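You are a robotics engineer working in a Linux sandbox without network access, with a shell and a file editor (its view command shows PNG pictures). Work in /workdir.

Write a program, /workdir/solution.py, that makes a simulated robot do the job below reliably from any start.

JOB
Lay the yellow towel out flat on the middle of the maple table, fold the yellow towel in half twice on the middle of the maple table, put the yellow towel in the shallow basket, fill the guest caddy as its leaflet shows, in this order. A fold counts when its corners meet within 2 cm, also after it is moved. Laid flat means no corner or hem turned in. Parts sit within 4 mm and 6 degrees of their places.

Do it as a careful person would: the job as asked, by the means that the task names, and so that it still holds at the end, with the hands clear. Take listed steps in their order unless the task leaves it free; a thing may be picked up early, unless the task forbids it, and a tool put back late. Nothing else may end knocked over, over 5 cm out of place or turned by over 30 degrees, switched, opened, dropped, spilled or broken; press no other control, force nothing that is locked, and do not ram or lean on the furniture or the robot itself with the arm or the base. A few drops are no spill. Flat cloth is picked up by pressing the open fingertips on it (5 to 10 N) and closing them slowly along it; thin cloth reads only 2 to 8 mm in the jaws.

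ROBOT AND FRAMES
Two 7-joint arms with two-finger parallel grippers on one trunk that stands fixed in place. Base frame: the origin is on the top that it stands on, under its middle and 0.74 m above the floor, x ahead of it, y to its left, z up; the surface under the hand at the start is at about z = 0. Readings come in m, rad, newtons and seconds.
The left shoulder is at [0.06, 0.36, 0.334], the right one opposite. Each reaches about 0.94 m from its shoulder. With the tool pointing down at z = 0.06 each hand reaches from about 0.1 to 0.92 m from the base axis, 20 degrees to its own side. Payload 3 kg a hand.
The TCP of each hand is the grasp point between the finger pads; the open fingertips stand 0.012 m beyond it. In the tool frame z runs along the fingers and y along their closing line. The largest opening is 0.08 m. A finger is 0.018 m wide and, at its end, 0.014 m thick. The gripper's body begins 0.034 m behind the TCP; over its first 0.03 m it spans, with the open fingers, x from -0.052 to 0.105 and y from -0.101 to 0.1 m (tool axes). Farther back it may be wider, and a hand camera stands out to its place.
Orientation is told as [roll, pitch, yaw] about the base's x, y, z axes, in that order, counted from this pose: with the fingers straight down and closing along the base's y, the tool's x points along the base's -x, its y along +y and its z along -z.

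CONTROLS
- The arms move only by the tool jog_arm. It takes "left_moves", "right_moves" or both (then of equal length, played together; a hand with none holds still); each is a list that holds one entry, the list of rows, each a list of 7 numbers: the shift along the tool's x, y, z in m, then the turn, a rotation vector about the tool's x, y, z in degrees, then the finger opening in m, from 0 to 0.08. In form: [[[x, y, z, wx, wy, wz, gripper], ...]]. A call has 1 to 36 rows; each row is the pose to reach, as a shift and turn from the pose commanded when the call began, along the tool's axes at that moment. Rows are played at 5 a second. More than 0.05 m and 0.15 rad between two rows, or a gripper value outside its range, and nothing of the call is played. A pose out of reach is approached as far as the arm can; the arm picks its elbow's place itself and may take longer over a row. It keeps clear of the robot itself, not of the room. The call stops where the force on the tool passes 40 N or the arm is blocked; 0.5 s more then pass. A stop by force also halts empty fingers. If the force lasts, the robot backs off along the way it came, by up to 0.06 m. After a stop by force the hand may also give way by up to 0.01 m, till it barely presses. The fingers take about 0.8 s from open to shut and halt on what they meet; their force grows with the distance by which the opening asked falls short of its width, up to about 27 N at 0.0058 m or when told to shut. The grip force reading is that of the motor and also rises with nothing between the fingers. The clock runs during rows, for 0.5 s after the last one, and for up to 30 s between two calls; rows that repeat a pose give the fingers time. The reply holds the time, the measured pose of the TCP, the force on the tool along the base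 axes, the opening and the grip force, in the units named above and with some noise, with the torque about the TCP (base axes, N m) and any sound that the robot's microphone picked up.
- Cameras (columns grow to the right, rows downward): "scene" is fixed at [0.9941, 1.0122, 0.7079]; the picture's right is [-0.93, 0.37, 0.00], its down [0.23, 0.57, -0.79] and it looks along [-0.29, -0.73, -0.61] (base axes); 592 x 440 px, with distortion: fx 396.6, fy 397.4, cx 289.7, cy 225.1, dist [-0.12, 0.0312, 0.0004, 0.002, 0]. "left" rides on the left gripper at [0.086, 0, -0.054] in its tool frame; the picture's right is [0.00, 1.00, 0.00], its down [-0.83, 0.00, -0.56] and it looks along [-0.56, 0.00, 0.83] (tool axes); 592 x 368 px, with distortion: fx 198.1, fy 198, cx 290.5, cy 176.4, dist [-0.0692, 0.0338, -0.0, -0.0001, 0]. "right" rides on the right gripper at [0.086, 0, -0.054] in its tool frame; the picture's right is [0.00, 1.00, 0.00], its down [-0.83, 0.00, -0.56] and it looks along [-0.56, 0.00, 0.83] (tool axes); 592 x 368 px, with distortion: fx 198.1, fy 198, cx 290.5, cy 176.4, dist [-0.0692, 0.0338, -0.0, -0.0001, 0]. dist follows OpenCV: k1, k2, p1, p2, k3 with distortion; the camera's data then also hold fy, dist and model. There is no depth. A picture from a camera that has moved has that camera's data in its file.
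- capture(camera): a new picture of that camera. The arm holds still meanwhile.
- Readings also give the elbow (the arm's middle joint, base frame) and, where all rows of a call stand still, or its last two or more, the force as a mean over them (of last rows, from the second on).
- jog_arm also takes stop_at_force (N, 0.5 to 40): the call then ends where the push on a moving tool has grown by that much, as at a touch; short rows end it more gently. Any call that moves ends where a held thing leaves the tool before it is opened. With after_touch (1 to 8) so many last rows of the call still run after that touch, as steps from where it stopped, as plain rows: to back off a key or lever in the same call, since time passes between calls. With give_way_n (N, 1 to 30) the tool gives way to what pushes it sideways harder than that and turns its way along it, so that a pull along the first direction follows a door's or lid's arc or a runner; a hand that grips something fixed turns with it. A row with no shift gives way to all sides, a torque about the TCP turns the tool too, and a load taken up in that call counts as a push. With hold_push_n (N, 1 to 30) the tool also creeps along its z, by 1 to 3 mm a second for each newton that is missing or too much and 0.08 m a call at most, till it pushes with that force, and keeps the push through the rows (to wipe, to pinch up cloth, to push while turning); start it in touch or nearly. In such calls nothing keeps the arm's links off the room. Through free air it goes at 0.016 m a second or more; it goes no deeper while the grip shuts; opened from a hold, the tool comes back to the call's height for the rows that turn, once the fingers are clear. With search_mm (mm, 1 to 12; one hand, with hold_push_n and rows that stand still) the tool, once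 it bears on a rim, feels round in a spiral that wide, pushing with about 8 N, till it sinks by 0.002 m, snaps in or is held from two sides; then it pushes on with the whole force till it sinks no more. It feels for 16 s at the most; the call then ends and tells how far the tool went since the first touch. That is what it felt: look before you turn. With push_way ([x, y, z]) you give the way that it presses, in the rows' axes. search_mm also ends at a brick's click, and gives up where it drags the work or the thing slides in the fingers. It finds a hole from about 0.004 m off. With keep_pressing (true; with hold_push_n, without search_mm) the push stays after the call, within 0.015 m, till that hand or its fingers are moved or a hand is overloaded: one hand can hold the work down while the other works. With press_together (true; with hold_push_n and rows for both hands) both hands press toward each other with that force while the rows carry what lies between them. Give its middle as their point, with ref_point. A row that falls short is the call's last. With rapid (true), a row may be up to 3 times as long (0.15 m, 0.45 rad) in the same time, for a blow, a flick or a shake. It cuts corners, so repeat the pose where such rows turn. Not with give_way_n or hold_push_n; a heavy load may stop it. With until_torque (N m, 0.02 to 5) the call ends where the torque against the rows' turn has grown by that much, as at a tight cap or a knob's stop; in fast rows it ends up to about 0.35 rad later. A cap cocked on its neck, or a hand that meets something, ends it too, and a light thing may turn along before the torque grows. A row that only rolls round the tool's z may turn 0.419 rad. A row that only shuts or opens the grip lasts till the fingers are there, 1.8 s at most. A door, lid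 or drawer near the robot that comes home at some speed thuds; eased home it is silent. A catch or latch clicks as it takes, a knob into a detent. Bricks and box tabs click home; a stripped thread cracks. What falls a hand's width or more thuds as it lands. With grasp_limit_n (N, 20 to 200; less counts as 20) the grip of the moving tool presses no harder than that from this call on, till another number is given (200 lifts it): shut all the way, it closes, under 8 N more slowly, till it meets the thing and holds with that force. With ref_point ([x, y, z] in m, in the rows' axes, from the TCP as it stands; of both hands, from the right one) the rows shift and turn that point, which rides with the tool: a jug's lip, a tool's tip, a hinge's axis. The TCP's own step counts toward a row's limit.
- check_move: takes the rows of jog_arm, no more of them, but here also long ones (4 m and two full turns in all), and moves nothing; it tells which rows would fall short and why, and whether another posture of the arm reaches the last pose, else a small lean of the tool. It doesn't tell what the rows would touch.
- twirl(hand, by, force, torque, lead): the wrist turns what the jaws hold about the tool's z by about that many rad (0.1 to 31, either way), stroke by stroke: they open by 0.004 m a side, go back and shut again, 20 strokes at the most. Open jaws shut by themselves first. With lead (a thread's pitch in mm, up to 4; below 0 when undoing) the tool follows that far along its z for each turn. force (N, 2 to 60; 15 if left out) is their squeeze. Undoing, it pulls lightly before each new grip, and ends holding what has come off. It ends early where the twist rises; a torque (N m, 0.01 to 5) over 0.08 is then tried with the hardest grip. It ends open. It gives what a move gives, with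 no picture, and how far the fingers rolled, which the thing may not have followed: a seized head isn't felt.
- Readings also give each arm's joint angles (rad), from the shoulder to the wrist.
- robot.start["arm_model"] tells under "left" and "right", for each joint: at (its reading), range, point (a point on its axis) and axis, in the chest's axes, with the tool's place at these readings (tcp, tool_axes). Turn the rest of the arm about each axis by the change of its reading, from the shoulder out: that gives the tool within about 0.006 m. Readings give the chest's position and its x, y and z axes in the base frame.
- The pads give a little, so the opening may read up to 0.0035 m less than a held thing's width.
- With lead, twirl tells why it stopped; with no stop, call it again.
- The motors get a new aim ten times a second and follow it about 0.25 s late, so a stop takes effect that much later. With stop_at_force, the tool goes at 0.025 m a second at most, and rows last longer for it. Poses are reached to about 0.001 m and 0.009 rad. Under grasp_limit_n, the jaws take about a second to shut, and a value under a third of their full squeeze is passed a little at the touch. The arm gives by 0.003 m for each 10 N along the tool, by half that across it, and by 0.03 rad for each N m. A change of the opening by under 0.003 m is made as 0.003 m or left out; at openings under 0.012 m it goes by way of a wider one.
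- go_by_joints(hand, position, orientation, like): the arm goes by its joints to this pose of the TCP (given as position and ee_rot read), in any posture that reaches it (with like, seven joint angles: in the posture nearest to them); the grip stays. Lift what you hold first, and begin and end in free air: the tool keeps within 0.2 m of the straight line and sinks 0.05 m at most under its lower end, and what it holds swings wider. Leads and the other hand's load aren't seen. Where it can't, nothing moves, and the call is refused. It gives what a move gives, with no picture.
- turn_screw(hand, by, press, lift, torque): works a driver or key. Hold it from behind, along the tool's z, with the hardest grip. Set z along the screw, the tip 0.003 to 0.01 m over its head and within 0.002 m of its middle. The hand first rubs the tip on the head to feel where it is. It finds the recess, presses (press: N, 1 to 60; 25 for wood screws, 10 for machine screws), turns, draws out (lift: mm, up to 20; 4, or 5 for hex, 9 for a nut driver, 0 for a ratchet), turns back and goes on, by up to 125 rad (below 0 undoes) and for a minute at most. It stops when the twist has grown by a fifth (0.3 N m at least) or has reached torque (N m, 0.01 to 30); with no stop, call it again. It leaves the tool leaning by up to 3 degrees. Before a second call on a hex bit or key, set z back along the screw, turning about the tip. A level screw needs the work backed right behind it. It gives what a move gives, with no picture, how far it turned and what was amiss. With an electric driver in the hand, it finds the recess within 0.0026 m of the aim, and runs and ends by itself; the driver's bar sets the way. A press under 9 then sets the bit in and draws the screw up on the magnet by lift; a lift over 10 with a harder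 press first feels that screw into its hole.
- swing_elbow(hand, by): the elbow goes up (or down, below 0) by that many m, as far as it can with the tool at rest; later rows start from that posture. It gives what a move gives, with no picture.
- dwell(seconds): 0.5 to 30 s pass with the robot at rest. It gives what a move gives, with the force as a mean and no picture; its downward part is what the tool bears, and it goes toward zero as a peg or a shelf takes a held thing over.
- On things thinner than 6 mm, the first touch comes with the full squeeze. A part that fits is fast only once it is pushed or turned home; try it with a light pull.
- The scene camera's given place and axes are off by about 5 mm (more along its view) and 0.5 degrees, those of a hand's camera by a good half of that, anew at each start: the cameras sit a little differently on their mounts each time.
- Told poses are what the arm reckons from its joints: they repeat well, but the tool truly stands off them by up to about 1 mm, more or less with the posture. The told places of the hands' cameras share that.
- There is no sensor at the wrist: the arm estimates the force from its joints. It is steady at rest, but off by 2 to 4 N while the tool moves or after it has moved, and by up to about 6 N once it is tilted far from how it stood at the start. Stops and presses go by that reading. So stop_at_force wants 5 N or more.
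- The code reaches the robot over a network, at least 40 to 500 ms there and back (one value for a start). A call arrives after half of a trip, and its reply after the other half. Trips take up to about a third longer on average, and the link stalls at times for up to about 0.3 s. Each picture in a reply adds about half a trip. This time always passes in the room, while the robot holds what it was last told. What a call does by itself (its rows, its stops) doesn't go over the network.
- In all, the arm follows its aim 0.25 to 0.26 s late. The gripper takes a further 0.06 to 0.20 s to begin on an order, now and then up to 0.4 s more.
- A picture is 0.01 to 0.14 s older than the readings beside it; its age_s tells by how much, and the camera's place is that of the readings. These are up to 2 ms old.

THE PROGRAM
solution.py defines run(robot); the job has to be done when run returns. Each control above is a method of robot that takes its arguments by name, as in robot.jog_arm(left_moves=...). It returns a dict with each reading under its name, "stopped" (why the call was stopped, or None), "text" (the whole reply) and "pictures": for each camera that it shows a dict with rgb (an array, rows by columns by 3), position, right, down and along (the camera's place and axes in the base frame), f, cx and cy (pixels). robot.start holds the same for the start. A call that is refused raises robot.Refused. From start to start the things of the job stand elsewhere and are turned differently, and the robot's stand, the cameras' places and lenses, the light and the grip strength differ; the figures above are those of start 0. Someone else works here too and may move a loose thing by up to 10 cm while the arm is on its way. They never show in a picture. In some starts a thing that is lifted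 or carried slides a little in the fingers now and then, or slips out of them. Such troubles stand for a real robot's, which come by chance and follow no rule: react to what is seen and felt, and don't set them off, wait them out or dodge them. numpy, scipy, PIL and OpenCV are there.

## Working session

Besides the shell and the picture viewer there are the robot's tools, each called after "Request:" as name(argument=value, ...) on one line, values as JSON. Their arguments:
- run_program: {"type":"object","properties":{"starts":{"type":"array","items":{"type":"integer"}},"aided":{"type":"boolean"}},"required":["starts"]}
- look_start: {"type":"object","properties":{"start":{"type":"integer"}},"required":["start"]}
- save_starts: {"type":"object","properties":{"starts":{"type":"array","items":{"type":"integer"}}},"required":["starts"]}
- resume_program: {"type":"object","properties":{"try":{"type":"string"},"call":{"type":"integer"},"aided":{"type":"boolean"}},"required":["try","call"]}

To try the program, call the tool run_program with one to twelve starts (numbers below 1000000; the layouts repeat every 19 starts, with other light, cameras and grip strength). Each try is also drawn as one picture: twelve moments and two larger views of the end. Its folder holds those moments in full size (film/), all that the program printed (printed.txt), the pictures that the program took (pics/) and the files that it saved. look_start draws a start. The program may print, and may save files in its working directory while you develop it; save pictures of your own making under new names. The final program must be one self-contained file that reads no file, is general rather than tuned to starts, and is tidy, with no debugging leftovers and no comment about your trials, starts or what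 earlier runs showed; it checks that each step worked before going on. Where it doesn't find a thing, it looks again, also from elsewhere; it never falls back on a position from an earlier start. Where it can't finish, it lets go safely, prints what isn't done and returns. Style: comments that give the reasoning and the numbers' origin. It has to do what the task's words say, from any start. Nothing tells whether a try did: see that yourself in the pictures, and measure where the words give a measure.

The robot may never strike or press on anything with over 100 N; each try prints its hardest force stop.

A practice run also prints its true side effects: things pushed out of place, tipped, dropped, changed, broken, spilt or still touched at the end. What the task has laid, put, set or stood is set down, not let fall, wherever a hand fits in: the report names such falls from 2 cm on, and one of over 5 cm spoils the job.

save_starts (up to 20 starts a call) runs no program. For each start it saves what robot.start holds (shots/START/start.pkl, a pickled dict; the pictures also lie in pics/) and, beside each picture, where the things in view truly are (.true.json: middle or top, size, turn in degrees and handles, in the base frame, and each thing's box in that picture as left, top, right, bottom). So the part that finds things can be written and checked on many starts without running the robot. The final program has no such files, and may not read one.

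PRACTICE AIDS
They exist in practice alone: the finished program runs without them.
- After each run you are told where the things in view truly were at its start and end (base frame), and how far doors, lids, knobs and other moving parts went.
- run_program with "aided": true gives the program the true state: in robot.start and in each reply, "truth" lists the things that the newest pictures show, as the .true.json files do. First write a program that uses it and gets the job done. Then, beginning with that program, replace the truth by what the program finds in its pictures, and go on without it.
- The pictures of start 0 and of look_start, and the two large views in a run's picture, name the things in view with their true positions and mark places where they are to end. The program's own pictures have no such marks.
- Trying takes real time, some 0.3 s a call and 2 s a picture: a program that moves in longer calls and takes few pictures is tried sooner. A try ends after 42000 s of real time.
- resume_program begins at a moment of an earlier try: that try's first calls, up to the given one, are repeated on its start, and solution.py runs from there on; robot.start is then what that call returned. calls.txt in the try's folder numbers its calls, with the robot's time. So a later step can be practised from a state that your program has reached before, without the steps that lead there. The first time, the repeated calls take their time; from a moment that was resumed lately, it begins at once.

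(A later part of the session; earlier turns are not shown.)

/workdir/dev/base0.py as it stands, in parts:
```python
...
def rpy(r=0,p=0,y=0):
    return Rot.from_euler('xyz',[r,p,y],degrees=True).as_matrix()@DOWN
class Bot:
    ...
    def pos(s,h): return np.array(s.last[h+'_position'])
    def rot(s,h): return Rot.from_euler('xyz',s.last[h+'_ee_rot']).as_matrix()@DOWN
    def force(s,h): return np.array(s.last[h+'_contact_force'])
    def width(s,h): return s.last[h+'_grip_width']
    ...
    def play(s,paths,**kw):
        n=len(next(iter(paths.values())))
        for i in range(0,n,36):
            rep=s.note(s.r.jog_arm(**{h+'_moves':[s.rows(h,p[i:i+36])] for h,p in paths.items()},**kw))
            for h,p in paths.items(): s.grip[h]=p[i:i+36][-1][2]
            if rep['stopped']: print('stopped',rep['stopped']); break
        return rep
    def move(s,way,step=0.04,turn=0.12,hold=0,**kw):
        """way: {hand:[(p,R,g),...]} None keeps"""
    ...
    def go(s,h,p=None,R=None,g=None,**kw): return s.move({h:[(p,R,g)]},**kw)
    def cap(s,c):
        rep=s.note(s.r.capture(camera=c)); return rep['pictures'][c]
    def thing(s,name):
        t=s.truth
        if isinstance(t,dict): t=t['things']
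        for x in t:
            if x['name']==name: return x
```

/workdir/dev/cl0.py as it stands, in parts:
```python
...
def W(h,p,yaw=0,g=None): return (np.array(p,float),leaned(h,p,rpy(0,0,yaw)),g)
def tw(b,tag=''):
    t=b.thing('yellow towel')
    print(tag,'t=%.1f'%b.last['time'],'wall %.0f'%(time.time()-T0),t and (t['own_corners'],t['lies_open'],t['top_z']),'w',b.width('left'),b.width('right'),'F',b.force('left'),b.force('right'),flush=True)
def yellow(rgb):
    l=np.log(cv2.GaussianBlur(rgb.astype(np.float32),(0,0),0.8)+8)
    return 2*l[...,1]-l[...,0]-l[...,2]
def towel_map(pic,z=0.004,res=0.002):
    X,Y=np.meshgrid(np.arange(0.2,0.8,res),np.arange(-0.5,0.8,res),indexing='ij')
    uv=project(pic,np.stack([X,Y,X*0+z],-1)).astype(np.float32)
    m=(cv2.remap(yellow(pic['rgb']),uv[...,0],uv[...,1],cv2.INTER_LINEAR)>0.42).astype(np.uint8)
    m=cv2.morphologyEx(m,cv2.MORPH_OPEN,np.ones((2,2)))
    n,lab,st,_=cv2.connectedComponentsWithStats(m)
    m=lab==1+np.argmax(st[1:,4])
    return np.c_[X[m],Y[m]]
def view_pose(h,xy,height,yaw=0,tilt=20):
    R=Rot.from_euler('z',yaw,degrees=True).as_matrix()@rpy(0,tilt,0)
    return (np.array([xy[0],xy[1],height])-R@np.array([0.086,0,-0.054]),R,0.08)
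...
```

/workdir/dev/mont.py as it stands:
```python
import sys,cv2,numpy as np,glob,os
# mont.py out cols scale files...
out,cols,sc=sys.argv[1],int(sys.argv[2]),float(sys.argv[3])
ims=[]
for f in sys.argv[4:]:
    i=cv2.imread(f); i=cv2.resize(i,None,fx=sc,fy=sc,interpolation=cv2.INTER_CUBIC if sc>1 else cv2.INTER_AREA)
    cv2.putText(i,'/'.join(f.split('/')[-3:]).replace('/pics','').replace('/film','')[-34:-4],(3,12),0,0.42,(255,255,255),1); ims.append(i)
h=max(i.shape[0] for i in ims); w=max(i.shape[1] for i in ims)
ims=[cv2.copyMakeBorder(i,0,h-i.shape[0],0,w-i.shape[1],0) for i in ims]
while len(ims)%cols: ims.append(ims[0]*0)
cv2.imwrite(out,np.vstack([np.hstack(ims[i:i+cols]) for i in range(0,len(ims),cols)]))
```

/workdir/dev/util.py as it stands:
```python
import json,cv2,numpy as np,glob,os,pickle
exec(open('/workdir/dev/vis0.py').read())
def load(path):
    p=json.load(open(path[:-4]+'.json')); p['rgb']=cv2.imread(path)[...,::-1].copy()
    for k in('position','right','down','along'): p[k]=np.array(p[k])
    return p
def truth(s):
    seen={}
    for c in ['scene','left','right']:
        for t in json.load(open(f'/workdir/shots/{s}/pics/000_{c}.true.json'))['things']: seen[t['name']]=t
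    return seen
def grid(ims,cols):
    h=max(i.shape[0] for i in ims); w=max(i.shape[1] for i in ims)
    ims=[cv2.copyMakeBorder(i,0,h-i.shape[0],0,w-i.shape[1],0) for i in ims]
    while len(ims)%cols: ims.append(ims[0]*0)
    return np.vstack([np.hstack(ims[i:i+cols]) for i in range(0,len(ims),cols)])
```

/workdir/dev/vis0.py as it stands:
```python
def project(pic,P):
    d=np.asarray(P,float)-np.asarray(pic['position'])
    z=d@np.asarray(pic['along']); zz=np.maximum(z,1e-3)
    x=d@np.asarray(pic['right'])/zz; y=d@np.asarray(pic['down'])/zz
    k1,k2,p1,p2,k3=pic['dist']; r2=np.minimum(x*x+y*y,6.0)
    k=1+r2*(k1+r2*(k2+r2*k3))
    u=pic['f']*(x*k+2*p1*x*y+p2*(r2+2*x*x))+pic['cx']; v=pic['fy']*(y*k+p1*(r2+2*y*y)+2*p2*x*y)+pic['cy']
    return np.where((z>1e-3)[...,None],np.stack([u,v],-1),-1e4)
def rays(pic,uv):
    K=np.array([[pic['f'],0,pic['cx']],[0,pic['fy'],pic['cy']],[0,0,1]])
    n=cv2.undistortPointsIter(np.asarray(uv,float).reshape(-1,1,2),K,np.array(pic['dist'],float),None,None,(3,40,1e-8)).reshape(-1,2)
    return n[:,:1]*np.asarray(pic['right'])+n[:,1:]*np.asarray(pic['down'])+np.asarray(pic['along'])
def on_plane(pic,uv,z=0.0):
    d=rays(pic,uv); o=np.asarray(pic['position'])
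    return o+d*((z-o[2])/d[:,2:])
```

View /workdir/v/a.png

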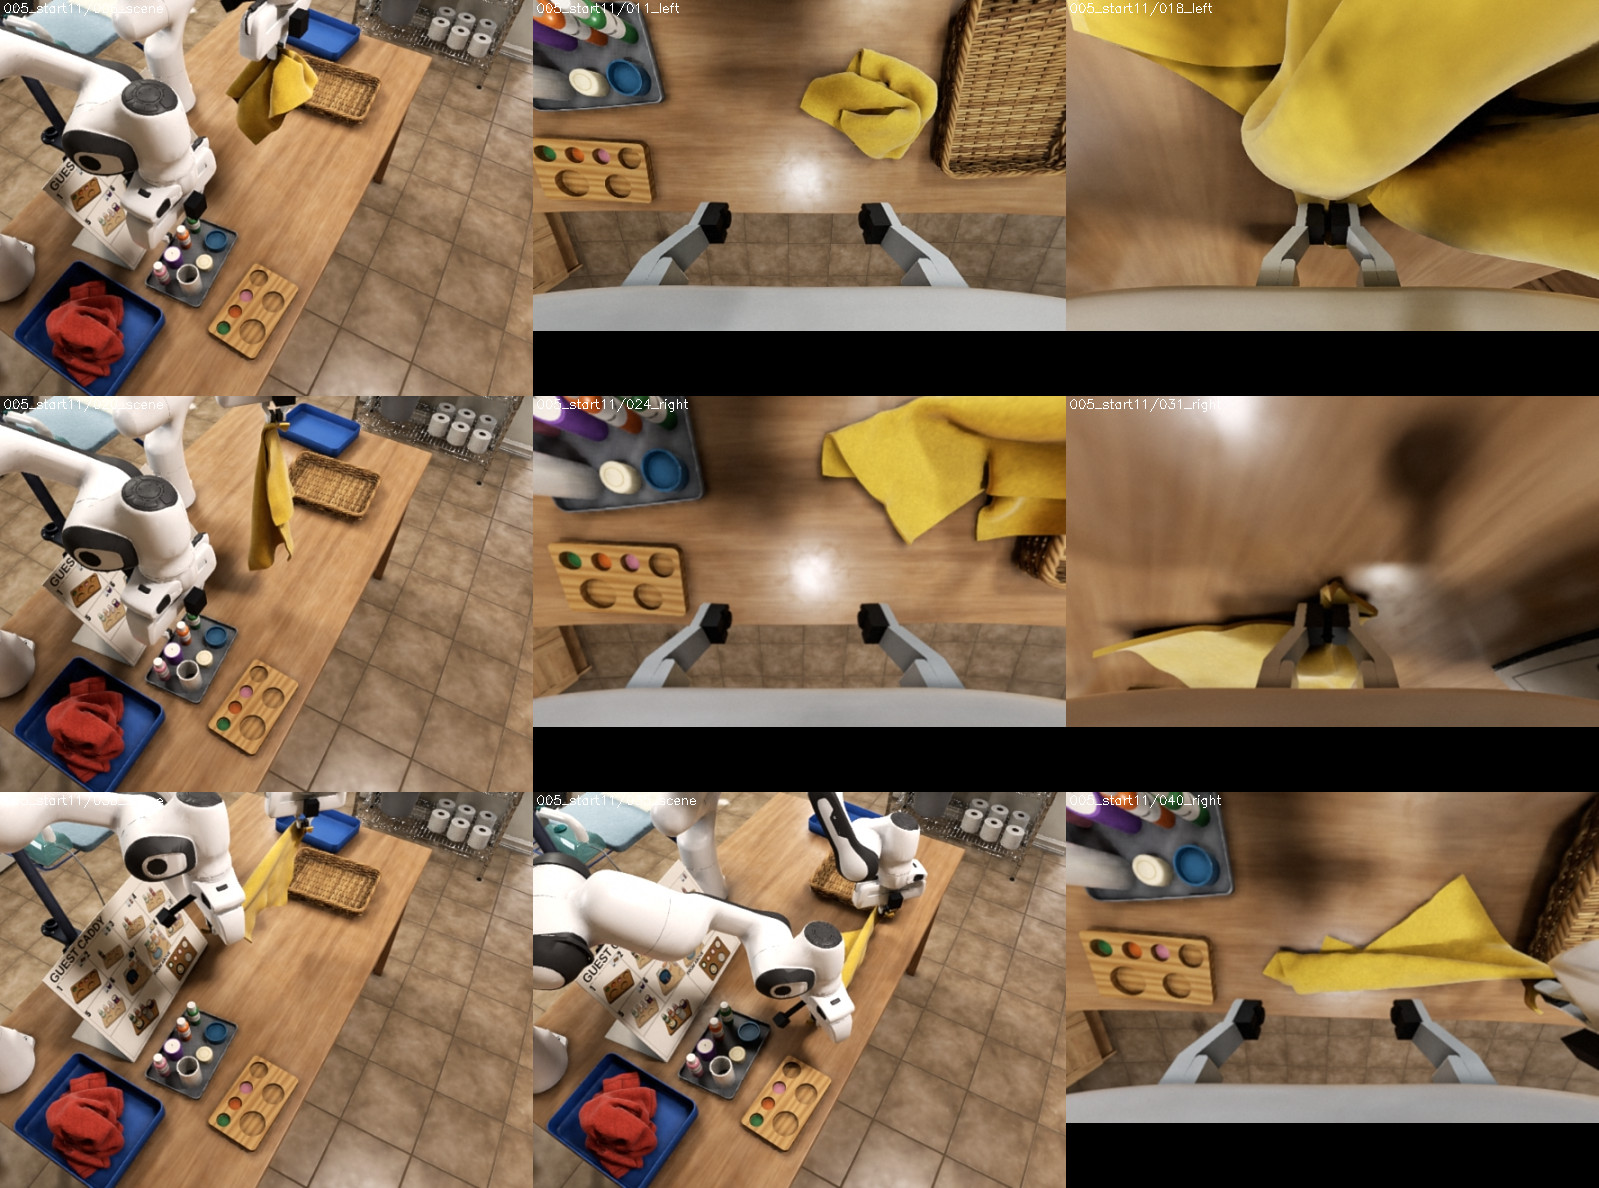

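```bash
cd /workdir; cat >> dev/cl0.py <<'EOF'
def ang(v): return np.degrees(np.arctan2(v[1],v[0]))
def unit(v): return np.asarray(v,float)/np.linalg.norm(v)
def yaw_of(R): return ang(np.array([R[1,1],-R[0,1]]))
def near_yaw(a,near,period=180): return (a-near+period/2)%period-period/2+near
def pinch2(b,spots,push=6,zc=0.017):
    """spots: {hand:(xy,yaw,opening)}"""
    b.move({h:[W(h,[*xy,0.08],yaw,o),W(h,[*xy,zc+0.012],yaw,o),W(h,[*xy,zc],yaw,o)] for h,(xy,yaw,o) in spots.items()},turn=0.14)
    n=5
    paths={h:[(b.pos(h),b.rot(h),o)]*3+[(b.pos(h),b.rot(h),o*(1-(i+1)/n)) for i in range(n)] for h,(xy,yaw,o) in spots.items()}
    t=b.last['time']; f=[(b.pos(h),b.force(h)) for h in spots]
    b.play(paths,hold_push_n=push)
    print('  closed %.1fs'%(b.last['time']-t),f,[ (b.pos(h),b.force(h),b.width(h)) for h in spots])
def both(b,pts,yaws,**kw):
    return b.move({h:[W(h,p[i],yaws[i]) for p in pts] for i,h in enumerate(('left','right'))},turn=0.14,**kw)
def corners(b): return np.array(b.thing('yellow towel')['own_corners'])
def inward_at(pts,c,r=0.04):
    near=pts[np.linalg.norm(pts-c[:2],axis=1)<r]; return unit(near.mean(0)-c[:2]),len(near)*4e-6/(np.pi*r*r)
def taut(b,x,yc,z,yaws,d0,d1):
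    both(b,[([x,yc+d0/2,z],[x,yc-d0/2,z])],yaws)
    t=b.last['time']
    rep=both(b,[([x,yc+d1/2,z],[x,yc-d1/2,z])],yaws,step=0.01,stop_at_force=5)
    d=np.linalg.norm(b.pos('left')-b.pos('right'))
    print('taut',d,'%.1fs'%(b.last['time']-t),b.force('left'),b.force('right'),b.width('left'),b.width('right'))
    return d
def lay(b,yc,d,xe,sgn,yaws,L=0.26,drag=0.06,ze=0.025):
    P=lambda x,z:([x,yc+d/2,z],[x,yc-d/2,z])
    x0=xe-sgn*(L+drag)
    both(b,[P(x0,L+0.04),P(x0+sgn*0.03,L),P(xe-sgn*0.03,ze+0.015),P(xe,ze)],yaws,step=0.03,hold=0)
def release(b,hands,g=0.04,d=(0,0,0.08)):
    b.move({h:[(None,None,g),(None,None,g),(b.pos(h)+np.array(d),None,g)] for h in hands},step=0.025)
def top_look(b,xc,yc,tag):
    b.move({'left':[view_pose('left',[xc,yc+0.1],0.36)],'right':[view_pose('right',[xc,yc-0.14],0.36)]},turn=0.14,step=0.045)
    p=b.cap('left'); b.cap('right'); tw(b,tag); return p
EOF
cat > dev/e4.py <<'EOF'
def run(robot):
    global T0; T0=time.time()
    b=Bot(robot)
    yc=b.thing('middle of the maple table')['top'][1]-0.015; xc=0.55
    c=corners(b)
    b.move({'left':[view_pose('left',[0.5,yc+0.03],0.25)],'right':[W('right',[0.5,yc-0.35,0.3],0,0.08)]})
    pts=towel_map(b.cap('left')); inw,fr=inward_at(pts,c[1],0.03); print(inw,fr)
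    y0=near_yaw(ang(inw),0); offL=y0-ang(inw)
    pinch2(b,{'left':(c[1,:2]+0.022*inw,y0,0.025)}); b.cap('left'); tw(b,'pinched')
    b.move({'left':[W('left',[0.47,yc,0.25],y0),W('left',[xc,yc-0.17,0.51],-30)]}); tw(b,'hang')
    b.move({'left':[W('left',[xc,yc-0.15,0.46],-30),W('left',[xc,yc+0.20,0.12],-60)],'right':[W('right',[0.5,yc-0.35,0.3]),view_pose('right',[xc,yc-0.12],0.33)]},step=0.035)
    pts=towel_map(b.cap('right')); b.cap('left'); tw(b,'laid')
    c=corners(b); inw,fr=inward_at(pts,c[0],0.03); print('D',inw,fr)
    if fr>0.42:
        print('D hidden'); return
    y1=near_yaw(ang(inw),0); offR=y1-ang(inw)
    pinch2(b,{'right':(c[0,:2]+0.022*inw,y1,0.025)}); b.cap('right'); tw(b,'pinched D')
    yaws=(near_yaw(-135+offL,0),near_yaw(135+offR,0)); print(yaws,offL,offR)
    b.move({'left':[(b.pos('left')+[0,0,0.1],None,None)],'right':[(b.pos('right')+[0,0,0.1],None,None)]})
    d=taut(b,0.45,yc,0.33,yaws,0.30,0.39); b.cap('scene'); tw(b,'taut')
    lay(b,yc,d-0.012,0.69,1,yaws); tw(b,'lay'); release(b,('left','right'),d=(0.03,0,0.08))
    top_look(b,0.57,yc,'flat?')
EOF
cat dev/base0.py dev/vis0.py dev/cl0.py dev/e4.py > solution.py
```

```text
(no output)
```

Request:
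run_program(starts=[11], aided=true)

```text
start 11: the program ran to its end; ended at 17 s after 9 calls; force stops 0; side effects: none; picture: runs/006_start11/film.png
truly, at the start (base frame, m): yellow towel middle [0.537, 0.279, 0.022], its own corners [[0.521, 0.218, 0.003], [0.447, 0.337, 0.004], [0.51, 0.342, 0.041], [0.593, 0.185, 0.003]], 29% lying open; middle of the maple table top [0.46, 0.28, 0.0], turned 90.0 degrees; towel basket top [0.489, 0.637, 0.008], turned 93.0 degrees; bamboo guest caddy middle [0.644, -0.125, 0.008], turned 87.0 degrees; mini shampoo middle [0.403, -0.013, 0.043], turned 95.0 degrees; mini lotion middle [0.418, -0.168, 0.043], turned 95.0 degrees; mini body wash middle [0.408, -0.062, 0.043], turned 95.0 degrees; votive candle middle [0.413, -0.115, 0.025], turned 95.0 degrees; round guest dish middle [0.474, -0.02, 0.015], turned 95.0 degrees; guest cup middle [0.486, -0.149, 0.039], turned 95.0 degrees; round guest soap middle [0.482, -0.086, 0.015], turned 95.0 degrees; gray toiletry tray middle [0.447, -0.087, 0.007], turned 95.0 degrees; shallow basket middle [0.489, 0.637, 0.023], turned 93.0 degrees
truly, at the end (base frame, m): yellow towel middle [0.536, 0.279, 0.021], its own corners [[0.521, 0.218, 0.003], [0.446, 0.346, 0.003], [0.509, 0.341, 0.039], [0.593, 0.185, 0.003]], 30% lying open; middle of the maple table top [0.46, 0.28, 0.0], turned 90.0 degrees; towel basket top [0.489, 0.637, 0.008], turned 93.0 degrees; bamboo guest caddy middle [0.644, -0.125, 0.008], turned 87.0 degrees; mini shampoo middle [0.403, -0.013, 0.043], turned 95.0 degrees; mini lotion middle [0.418, -0.168, 0.043], turned 95.0 degrees; mini body wash middle [0.408, -0.062, 0.043], turned 95.0 degrees; votive candle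 middle [0.413, -0.115, 0.025], turned 95.0 degrees; round guest dish middle [0.474, -0.02, 0.015], turned 95.0 degrees; guest cup middle [0.486, -0.149, 0.039], turned 95.0 degrees; round guest soap middle [0.482, -0.086, 0.015], turned 95.0 degrees; shallow basket middle [0.489, 0.637, 0.023], turned 93.0 degrees; gray toiletry tray middle [0.447, -0.087, 0.007], turned 95.0 degrees; guest caddy leaflet middle [0.215, 0.01, 0.133], turned 98.0 degrees
[ 0.8973 -0.4414] 0.2942598058943487
  closed 4.1s [(array([0.4681, 0.327 , 0.0197]), array([ 0.2, -0.4, 11.3]))] [(array([0.4675, 0.3275, 0.0208]), array([0.2, 0.6, 5.3]), 0.0)]
pinched t=8.2 wall 49 ([[0.521, 0.218, 0.003], [0.453, 0.352, 0.003], [0.509, 0.342, 0.041], [0.593, 0.185, 0.003]], 0.29, 0.071) w 0.0 0.0799 F [0.2 0.6 5.3] [ 1.6 -1.2  0.4]
hang t=12.0 wall 64 ([[0.521, 0.218, 0.003], [0.446, 0.346, 0.003], [0.509, 0.341, 0.039], [0.593, 0.185, 0.003]], 0.3, 0.071) w 0.0 0.0799 F [0.1 0.7 0.9] [ 0.9 -0.2  0.1]
laid t=16.2 wall 75 ([[0.521, 0.218, 0.003], [0.446, 0.346, 0.003], [0.509, 0.341, 0.039], [0.593, 0.185, 0.003]], 0.3, 0.071) w 0.0 0.0799 F [ 0.1 -0.6  2.1] [0.4 0.1 0.6]
D [-0.9988  0.0499] 0.9874680024723818
D hidden
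```

```bash
cd /workdir; P=runs/006_start11/pics; python3 dev/mont.py v/a.png 2 1.3 $(ls $P/*.png | grep -v 000_ | head -2)
```

```text
(no output)
```

View /workdir/v/a.png

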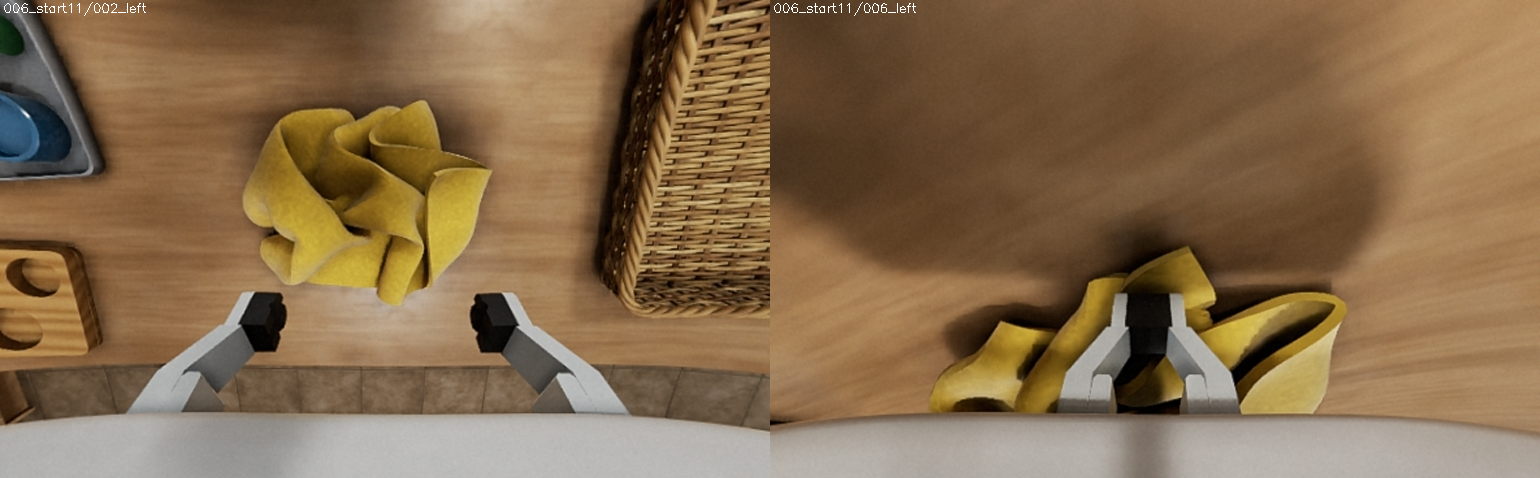

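```bash
cd /workdir; cat >> dev/cl0.py <<'EOF'
def try_pinch(b,h,tip,inw,yaw,variants):
    for inset,o,push in variants:
        pinch2(b,{h:(tip[:2]+inset*inw,yaw,o)},push=push); b.cap(h); tw(b,'pinch %s'%((inset,o,push),))
        if b.width(h)>0.0012: return True
        b.go(h,b.pos(h)+[0,0,0.04])
    return False
EOF
python3 - <<'EOF'
s=open('/workdir/dev/e4.py').read()
s=s.replace("pinch2(b,{'left':(c[1,:2]+0.022*inw,y0,0.025)}); b.cap('left'); tw(b,'pinched')","if not try_pinch(b,'left',c[1],inw,y0,[(0.018,0.055,7),(0.03,0.05,8)]): return")
s=s.replace("pinch2(b,{'right':(c[0,:2]+0.022*inw,y1,0.025)}); b.cap('right'); tw(b,'pinched D')","if not try_pinch(b,'right',c[0],inw,y1,[(0.022,0.025,7),(0.018,0.055,7),(0.03,0.05,8)]): return")
open('/workdir/dev/e4.py','w').write(s)
EOF
cat dev/base0.py dev/vis0.py dev/cl0.py dev/e4.py > solution.py
```

```text
(no output)
```

Request:
run_program(starts=[11], aided=true)

```text
start 11: the program ran to its end; ended at 16 s after 9 calls; force stops 0; side effects: fingertip towel is still touched; picture: runs/007_start11/film.png
truly, at the start (base frame, m): yellow towel middle [0.537, 0.279, 0.022], its own corners [[0.521, 0.218, 0.003], [0.447, 0.337, 0.004], [0.51, 0.342, 0.041], [0.593, 0.185, 0.003]], 29% lying open; middle of the maple table top [0.46, 0.28, 0.0], turned 90.0 degrees; towel basket top [0.489, 0.637, 0.008], turned 93.0 degrees; bamboo guest caddy middle [0.644, -0.125, 0.008], turned 87.0 degrees; mini shampoo middle [0.403, -0.013, 0.043], turned 95.0 degrees; mini lotion middle [0.418, -0.168, 0.043], turned 95.0 degrees; mini body wash middle [0.408, -0.062, 0.043], turned 95.0 degrees; votive candle middle [0.413, -0.115, 0.025], turned 95.0 degrees; round guest dish middle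 [0.474, -0.02, 0.015], turned 95.0 degrees; guest cup middle [0.486, -0.149, 0.039], turned 95.0 degrees; round guest soap middle [0.482, -0.086, 0.015], turned 95.0 degrees; gray toiletry tray middle [0.447, -0.087, 0.007], turned 95.0 degrees; shallow basket middle [0.489, 0.637, 0.023], turned 93.0 degrees
truly, at the end (base frame, m): yellow towel middle [0.566, 0.341, 0.037], its own corners [[0.562, 0.316, 0.003], [0.537, 0.483, 0.119], [0.657, 0.431, 0.003], [0.589, 0.169, 0.003]], 36% lying open; middle of the maple table top [0.46, 0.28, 0.0], turned 90.0 degrees; towel basket top [0.489, 0.637, 0.008], turned 93.0 degrees; bamboo guest caddy middle [0.644, -0.125, 0.008], turned 87.0 degrees; mini shampoo middle [0.403, -0.013, 0.043], turned 95.0 degrees; mini lotion middle [0.418, -0.168, 0.043], turned 95.0 degrees; mini body wash middle [0.408, -0.062, 0.043], turned 95.0 degrees; votive candle middle [0.413, -0.115, 0.025], turned 95.0 degrees; round guest dish middle [0.474, -0.02, 0.015], turned 95.0 degrees; guest cup middle [0.486, -0.149, 0.039], turned 95.0 degrees; round guest soap middle [0.482, -0.086, 0.015], turned 95.0 degrees; shallow basket middle [0.489, 0.637, 0.023], turned 93.0 degrees; gray toiletry tray middle [0.447, -0.087, 0.007], turned 95.0 degrees; guest caddy leaflet middle [0.215, 0.01, 0.133], turned 98.0 degrees
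[ 0.8973 -0.4414] 0.2942598058943487
  closed 3.2s [(array([0.4639, 0.3291, 0.0172]), array([-0.2,  0.5,  4.1]))] [(array([0.4649, 0.3293, 0.0168]), array([-1.7,  1.5,  7.5]), 0.0074)]
pinch (0.018, 0.055, 7) t=7.3 wall 40 ([[0.526, 0.219, 0.003], [0.444, 0.335, 0.015], [0.51, 0.342, 0.042], [0.593, 0.185, 0.003]], 0.29, 0.07) w 0.0074 0.0799 F [-1.7  1.5  7.5] [ 0.9 -1.4 -0.5]
hang t=11.4 wall 74 ([[0.525, 0.152, 0.223], [0.529, 0.099, 0.505], [0.539, 0.148, 0.38], [0.61, 0.052, 0.111]], 0.11, 0.528) w 0.0067 0.0799 F [-0.2  1.2  0.9] [ 1.8 -1.5  0.8]
laid t=15.6 wall 117 ([[0.562, 0.316, 0.003], [0.537, 0.483, 0.119], [0.657, 0.431, 0.003], [0.589, 0.169, 0.003]], 0.36, 0.153) w 0.0063 0.0799 F [1.2 1.9 0.2] [ 1.2 -0.2  0. ]
D [-0.2545 -0.9671] 0.9945415554986882
D hidden
```

```bash
cd /workdir; P=runs/007_start11/pics; python3 dev/mont.py v/a.png 3 1 $(ls $P/*.png | grep -v 000_ | tail -3)
```

```text
(no output)
```

View /workdir/v/a.png

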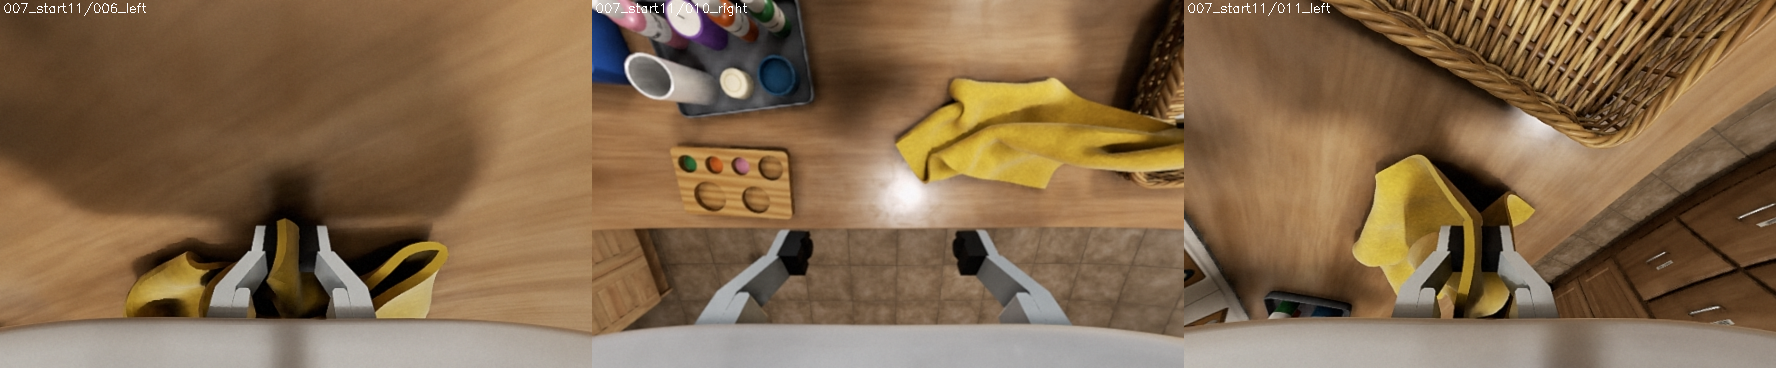

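```bash
cd /workdir; cat >> dev/cl0.py <<'EOF'
from scipy import ndimage
def towel_mask(rgb):
    y=yellow(rgb); base=np.median(y[:220][(y[:220]>-0.15)&(y[:220]<0.35)])
    lab,n=ndimage.label(y>base+0.33)
    if n==0: return None
    cnt=np.bincount(lab[y>base+0.5],minlength=n+1); cnt[0]=0
    if cnt.max()<40: return None
    return ndimage.binary_fill_holes(lab==cnt.argmax())
def outline(pic,z=0.005,step=0.002):
    m=towel_mask(pic['rgb'])
    big=cv2.resize(cv2.GaussianBlur(m.astype(np.float32),(0,0),0.7),None,fx=3,fy=3,interpolation=cv2.INTER_LINEAR)>0.5
    c=max(cv2.findContours(big.astype(np.uint8),cv2.RETR_EXTERNAL,cv2.CHAIN_APPROX_NONE)[0],key=len)[:,0]
    d=rays(pic,(c-1)/3.0); d[:,2]=np.minimum(d[:,2],-0.15); o=np.asarray(pic['position'])
    P=(o+d*((z-o[2])/d[:,2:]))[:,:2]
    P=ndimage.gaussian_filter1d(P,2,axis=0,mode='wrap')
    if cv2.contourArea(P.astype(np.float32),True)<0: P=P[::-1]
    P=np.r_[P,P[:1]]; s=np.r_[0,np.cumsum(np.linalg.norm(np.diff(P,axis=0),axis=1))]
    t=np.arange(0,s[-1],step)
    return np.c_[np.interp(t,s,P[:,0]),np.interp(t,s,P[:,1])]
def tips(P):
    """convex points of the outline: (xy, inward, angle, crookedness)"""
    def opening(k):
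        a=np.roll(P,k,0)-P; c=np.roll(P,-k,0)-P
        return np.degrees(np.arctan2(c[:,0]*a[:,1]-c[:,1]*a[:,0],(a*c).sum(1)))%360
    o=(opening(6)+opening(12))/2; out=[]
    for i in np.nonzero((o==ndimage.minimum_filter1d(o,15,mode='wrap'))&(o<140))[0]:
        side=[P[(i+s*np.arange(3,21))%len(P)] for s in(-1,1)]
        d=[unit(q[-4:].mean(0)-q[:4].mean(0)) for q in side]
        crook=max(np.abs((q-q.mean(0))@[-e[1],e[0]]).max() for q,e in zip(side,d))
        out.append((P[i],unit(d[0]+d[1]),np.degrees(np.arccos(d[0]@d[1])),crook))
    return out
def trailing(P,d):
    i=np.argmax(P@d); T=[t for t in tips(P) if t[0]@d>P[i]@d-0.012]
    if T: t=min(T,key=lambda t:abs(t[2]-85)); return t[0],t[1]
    return P[i],unit(P[(i+15)%len(P)]+P[i-15]-2*P[i])
def hang_length(b,h='left'):
    pic=b.cap('right'); m=towel_mask(pic['rgb']); p=b.pos(h)
    v,u=np.nonzero(m); d=rays(pic,np.c_[u,v]); o=np.asarray(pic['position'])
    n=unit(np.r_[(p-o)[:2],0]); Q=o+d*(((p-o)@n)/(d@n))[:,None]
    return p[2]-np.percentile(Q[:,2],0.1)
def side_view(xc,y):
    R=Rot.from_euler('x',50,degrees=True).as_matrix()@rpy(0,25,0)
    return (np.array([xc,y,0.27])-R@np.array([0.086,0,-0.054]),R,0.08)
def trail(b,xc,yc,yaw):
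    y0=yc-0.13
    b.move({'left':[W('left',b.pos('left')+[0,0,0.12],yaw),W('left',[xc,y0,0.51],yaw)],'right':[(None,),side_view(xc,y0-0.33)]},step=0.045,turn=0.14,hold=2)
    L=hang_length(b); tw(b,'hang L=%.3f'%L)
    ye=min(yc+0.22,y0+0.07+L-0.06); ze=max(0.06,L-(ye-y0-0.07))
    b.move({'left':[W('left',[xc,y0,L+0.01],yaw),W('left',[xc,y0+0.04,L-0.015],yaw),W('left',[xc,ye,ze],yaw)],'right':[(None,),(None,),view_pose('right',[xc,yc-0.10],0.28)]},step=0.035,turn=0.14)
    P=outline(b.cap('right')); tip,inw=trailing(P,np.array([0,-1.0])); tw(b,'trail tip %s %s'%(tip,inw))
    return L,tip,inw
EOF
cat > dev/e5.py <<'EOF'
def run(robot):
    global T0; T0=time.time()
    b=Bot(robot)
    yc=b.thing('middle of the maple table')['top'][1]-0.015; xc=0.55
    b.move({'left':[view_pose('left',[0.53,yc],0.27)],'right':[W('right',[0.5,yc-0.38,0.3],0,0.08)]},step=0.045,turn=0.14)
    P=outline(b.cap('left'),0.015); T=tips(P)
    for t in T: print('  cand',t)
    tip,inw,_,_=min(T,key=lambda t:abs(t[2]-85)+4000*t[3])
    y0=near_yaw(ang(inw),0)
    if not try_pinch(b,'left',tip,inw,y0,[(0.018,0.055,7),(0.03,0.06,8)]): return
    for k in range(3):
        L,tip,inw=trail(b,xc,yc,np.clip(y0,-60,60))
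        if L>0.43 and k>0: break
        b.move({'left':[(None,None,0.05),(None,None,0.05),(b.pos('left')+[0,0,0.1],None,0.05)],'right':[(None,),(None,),W('right',[0.5,yc-0.42,0.3])]},step=0.045,turn=0.14)
        y0=near_yaw(ang(inw),30)
        if not try_pinch(b,'left',tip,inw,y0,[(0.02,0.04,7),(0.03,0.055,8)]): return
        offL=y0-ang(inw)
    y1=near_yaw(ang(inw),-30)
    if not try_pinch(b,'right',tip,inw,y1,[(0.02,0.04,7),(0.03,0.055,8)]): return
    yaws=(np.clip(y0,-60,60),np.clip(y1,-60,60))
    b.move({'left':[(b.pos('left')+[0,0,0.08],None,None)],'right':[(b.pos('right')+[0,0,0.1],None,None)]})
    d=taut(b,0.45,yc,0.30,yaws,0.38,0.47)-0.03; b.cap('scene'); tw(b,'W')
    P2=lambda x,z:([x,yc+d/2,z],[x,yc-d/2,z])
    both(b,[P2(0.45,0.26),P2(0.48,0.21),P2(0.62,0.09),P2(0.66,0.05)],yaws,step=0.03)
    release(b,('right',))
    b.move({'right':[view_pose('right',[0.56,yc-0.08],0.30)]},turn=0.14)
    P=outline(b.cap('right')); tw(b,'W seen'); T=tips(P)
    for t in T: print('  cand',t,np.linalg.norm(t[0]-b.pos('left')[:2]))
    c=corners(b); A=int(np.argmin(np.linalg.norm(c-b.pos('left'),axis=1))); D={0:1,1:0,2:3,3:2}[A]
    tip,inw,_,_=min(T,key=lambda t:np.linalg.norm(t[0]-c[D,:2])); print('D',c[D],tip)
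    if np.linalg.norm(tip-c[D,:2])>0.03: return
    y1=near_yaw(ang(inw),0); offR=y1-ang(inw)
    if not try_pinch(b,'right',tip,inw,y1,[(0.02,0.04,7),(0.03,0.055,8)]): return
    yaws=(near_yaw(-135+offL,0),near_yaw(135+offR,0)); print(yaws,offL,offR)
    b.move({'left':[(b.pos('left')+[0,0,0.1],None,None)],'right':[(b.pos('right')+[0,0,0.1],None,None)]})
    d=taut(b,0.45,yc,0.33,yaws,0.31,0.39); b.cap('scene'); tw(b,'taut')
    lay(b,yc,d-0.012,0.69,1,yaws); tw(b,'lay'); release(b,('left','right'),d=(0.03,0,0.08))
    top_look(b,0.57,yc,'flat?')
EOF
cat dev/base0.py dev/vis0.py dev/cl0.py dev/e5.py > solution.py
cd dev; python3 - <<'EOF'
from util import *
exec(open('base0.py').read()); exec(open('cl0.py').read())
for f,z in(('006_start11/pics/002_left',0.015),('007_start11/pics/010_right',.005),('005_start11/pics/040_right',.005),('005_start11/pics/024_right',.005)):
    P=outline(load('/workdir/runs/'+f+'.png'),z); print(f,len(P))
    for t in tips(P): print('  ',t[0],t[1],round(t[2]),round(t[3],4))
    print(trailing(P,np.array([0,-1.])))
EOF
```

```text
006_start11/pics/002_left 469
   [0.5286 0.1765] [0.1608 0.987 ] 141 0.0063
   [0.5395 0.1753] [-0.2737  0.9618] 74 0.0073
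   [0.5764 0.1825] [0.4013 0.916 ] 43 0.0039
   [0.6096 0.2104] [-0.9972  0.0751] 97 0.0029
   [0.6102 0.2258] [-0.3294  0.9442] 50 0.0007
   [0.6369 0.3103] [-0.9967  0.0817] 104 0.0043
   [0.5027 0.3927] [ 0.5126 -0.8586] 93 0.0009
   [0.4477 0.3299] [ 0.8787 -0.4774] 102 0.0021
(array([0.5395, 0.1753]), array([-0.2737,  0.9618]))
007_start11/pics/010_right 573
   [0.4832 0.2417] [0.7    0.7141] 82 0.0056
   [0.5734 0.1578] [0.1672 0.9859] 92 0.0006
   [0.6392 0.2069] [-0.9364  0.351 ] 120 0.0012
   [0.6497 0.4241] [-0.8604 -0.5096] 104 0.0012
   [0.6108 0.6315] [-0.5027 -0.8645] 75 0.0008
   [0.5553 0.6088] [ 0.6964 -0.7177] 137 0.0015
(array([0.5734, 0.1578]), array([0.1672, 0.9859]))
005_start11/pics/040_right 623
   [0.5753 0.1767] [0.9437 0.3309] 105 0.0044
   [0.6012 0.0999] [0.942  0.3356] 115 0.0012
   [0.6435 0.069 ] [-0.3041  0.9526] 72 0.0006
   [0.6779 0.1306] [-0.9813  0.1924] 138 0.0026
   [0.6325 0.5935] [-0.2332 -0.9724] 39 0.002
   [0.5707 0.4926] [-0.8272  0.5618] 166 0.0032
   [0.468 0.385] [ 0.9982 -0.0605] 97 0.001
(array([0.6435, 0.069 ]), array([-0.3041,  0.9526]))
005_start11/pics/024_right 542
   [0.429  0.2074] [0.6113 0.7914] 117 0.0007
   [0.4809 0.2044] [-0.6861  0.7275] 91 0.0011
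   [0.5807 0.3486] [-0.9968  0.0802] 98 0.001
   [0.5271 0.4495] [-0.0563  0.9984] 170 0.0068
   [0.5734 0.4565] [-0.8076  0.5898] 90 0.0009
   [0.567 0.577] [-0.5689 -0.8224] 66 0.0015
   [0.3975 0.4988] [ 0.8168 -0.5769] 127 0.0001
(array([0.4809, 0.2044]), array([-0.6861,  0.7275]))
```

Request:
run_program(starts=[11], aided=true)

```text
start 11: the program ran to its end; ended at 126 s after 60 calls; force stops 0; side effects: none; picture: runs/008_start11/film.png
truly, at the start (base frame, m): yellow towel middle [0.537, 0.279, 0.022], its own corners [[0.521, 0.218, 0.003], [0.447, 0.337, 0.004], [0.51, 0.342, 0.041], [0.593, 0.185, 0.003]], 29% lying open; middle of the maple table top [0.46, 0.28, 0.0], turned 90.0 degrees; towel basket top [0.489, 0.637, 0.008], turned 93.0 degrees; bamboo guest caddy middle [0.644, -0.125, 0.008], turned 87.0 degrees; mini shampoo middle [0.403, -0.013, 0.043], turned 95.0 degrees; mini lotion middle [0.418, -0.168, 0.043], turned 95.0 degrees; mini body wash middle [0.408, -0.062, 0.043], turned 95.0 degrees; votive candle middle [0.413, -0.115, 0.025], turned 95.0 degrees; round guest dish middle [0.474, -0.02, 0.015], turned 95.0 degrees; guest cup middle [0.486, -0.149, 0.039], turned 95.0 degrees; round guest soap middle [0.482, -0.086, 0.015], turned 95.0 degrees; gray toiletry tray middle [0.447, -0.087, 0.007], turned 95.0 degrees; shallow basket middle [0.489, 0.637, 0.023], turned 93.0 degrees
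truly, at the end (base frame, m): yellow towel middle [0.558, 0.455, 0.017], its own corners [[0.461, 0.492, 0.029], [0.669, 0.46, 0.003], [0.621, 0.36, 0.003], [0.716, 0.456, 0.014]], 28% lying open; middle of the maple table top [0.46, 0.28, 0.0], turned 90.0 degrees; towel basket top [0.489, 0.637, 0.008], turned 93.0 degrees; bamboo guest caddy middle [0.644, -0.125, 0.008], turned 87.0 degrees; mini shampoo middle [0.403, -0.013, 0.043], turned 95.0 degrees; mini lotion middle [0.418, -0.168, 0.043], turned 95.0 degrees; mini body wash middle [0.408, -0.062, 0.043], turned 95.0 degrees; votive candle middle [0.413, -0.115, 0.025], turned 95.0 degrees; round guest dish middle [0.474, -0.02, 0.015], turned 95.0 degrees; guest cup middle [0.486, -0.149, 0.039], turned 95.0 degrees; round guest soap middle [0.482, -0.086, 0.015], turned 95.0 degrees; gray toiletry tray middle [0.447, -0.087, 0.007], turned 95.0 degrees; shallow basket middle [0.489, 0.637, 0.023], turned 93.0 degrees
, 0.062], [0.64, 0.442, 0.003], [0.521, 0.5, 0.046], [0.43, 0.483, 0.308]], 0.24, 0.308) w 0.0033 0.0 F [-0.3  0.4  0.7] [ 0.5  0.  -0.2]
W seen t=104.2 wall 892 ([[0.455, 0.514, 0.048], [0.65, 0.451, 0.003], [0.538, 0.496, 0.027], [0.641, 0.468, 0.057]], 0.24, 0.06) w 0.0033 0.0755 F [-1.  -0.1  1.3] [ 0.6 -1.2 -0.3]
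  cand (array([0.5088, 0.38  ]), array([0.6667, 0.7453]), np.float64(41.52919975580263), np.float64(0.001984675646402976)) 0.1840951607599963
  cand (array([0.5809, 0.4348]), array([ 0.5359, -0.8443]), np.float64(152.8200006849857), np.float64(0.0025800133125811063)) 0.09367019012594505
  cand (array([0.621 , 0.4392]), array([0.6847, 0.7288]), np.float64(32.51981382559112), np.float64(0.0055014806740734555)) 0.05985909430569812
  cand (array([0.6495, 0.4443]), array([-0.3342,  0.9425]), np.float64(121.21803283578096), np.float64(0.004581119537748298)) 0.04131270425875089
  cand (array([0.6699, 0.504 ]), array([-0.5196, -0.8544]), np.float64(33.906984267878286), np.float64(0.00220619988729067)) 0.021929059672380798
  cand (array([0.6515, 0.4983]), array([-0.9452, -0.3265]), np.float64(10.296920148672674), np.float64(0.0013909077452194084)) 0.01683460856300915
  cand (array([0.5472, 0.4714]), array([ 0.7352, -0.6779]), np.float64(119.22492175371855), np.float64(0.0027143443819560584)) 0.11406387582986612
D [0.538 0.496 0.027] [0.5472 0.4714]
stopped stopped in row 10 (right hand): the arm was blocked (hand on the other arm); the commanded pose is now the measured one
  closed 2.0s [(array([0.5783, 0.3909, 0.111 ]), array([3.7, 0.5, 2.7]))] [(array([0.5792, 0.3941, 0.1085]), array([ 3.7, -0.9,  1.5]), 0.0237)]
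pinch (0.02, 0.04, 7) t=109.4 wall 959 ([[0.455, 0.514, 0.047], [0.652, 0.453, 0.003], [0.538, 0.496, 0.027], [0.641, 0.47, 0.056]], 0.24, 0.06) w 0.0033 0.0237 F [-0.4  0.2  0.5] [ 3.7 -0.9  1.5]
(np.float64(45.0), np.float64(-45.0)) 0.0 0.0
taut 0.3905000640204813 2.2s [-0.5  1.5 -0.5] [ 3.1 -0.1 -0.3] 0.0033 0.0
taut t=115.9 wall 1018 ([[0.414, 0.524, 0.089], [0.65, 0.452, 0.003], [0.597, 0.36, 0.003], [0.427, 0.45, 0.337]], 0.26, 0.337) w 0.0033 0.0 F [-0.5  1.5 -0.5] [ 3.1 -0.1 -0.3]
lay t=120.6 wall 1060 ([[0.464, 0.492, 0.031], [0.676, 0.453, 0.001], [0.618, 0.358, 0.003], [0.665, 0.443, 0.033]], 0.27, 0.048) w 0.0037 0.0 F [-1.8  0.7  4.4] [1.4 0.4 0.3]
flat? t=125.8 wall 1097 ([[0.461, 0.492, 0.029], [0.669, 0.46, 0.003], [0.621, 0.36, 0.003], [0.716, 0.456, 0.014]], 0.28, 0.057) w 0.0747 0.074 F [ 0.4  0.9 -0.1] [ 0.5 -0.6  0.6]
```

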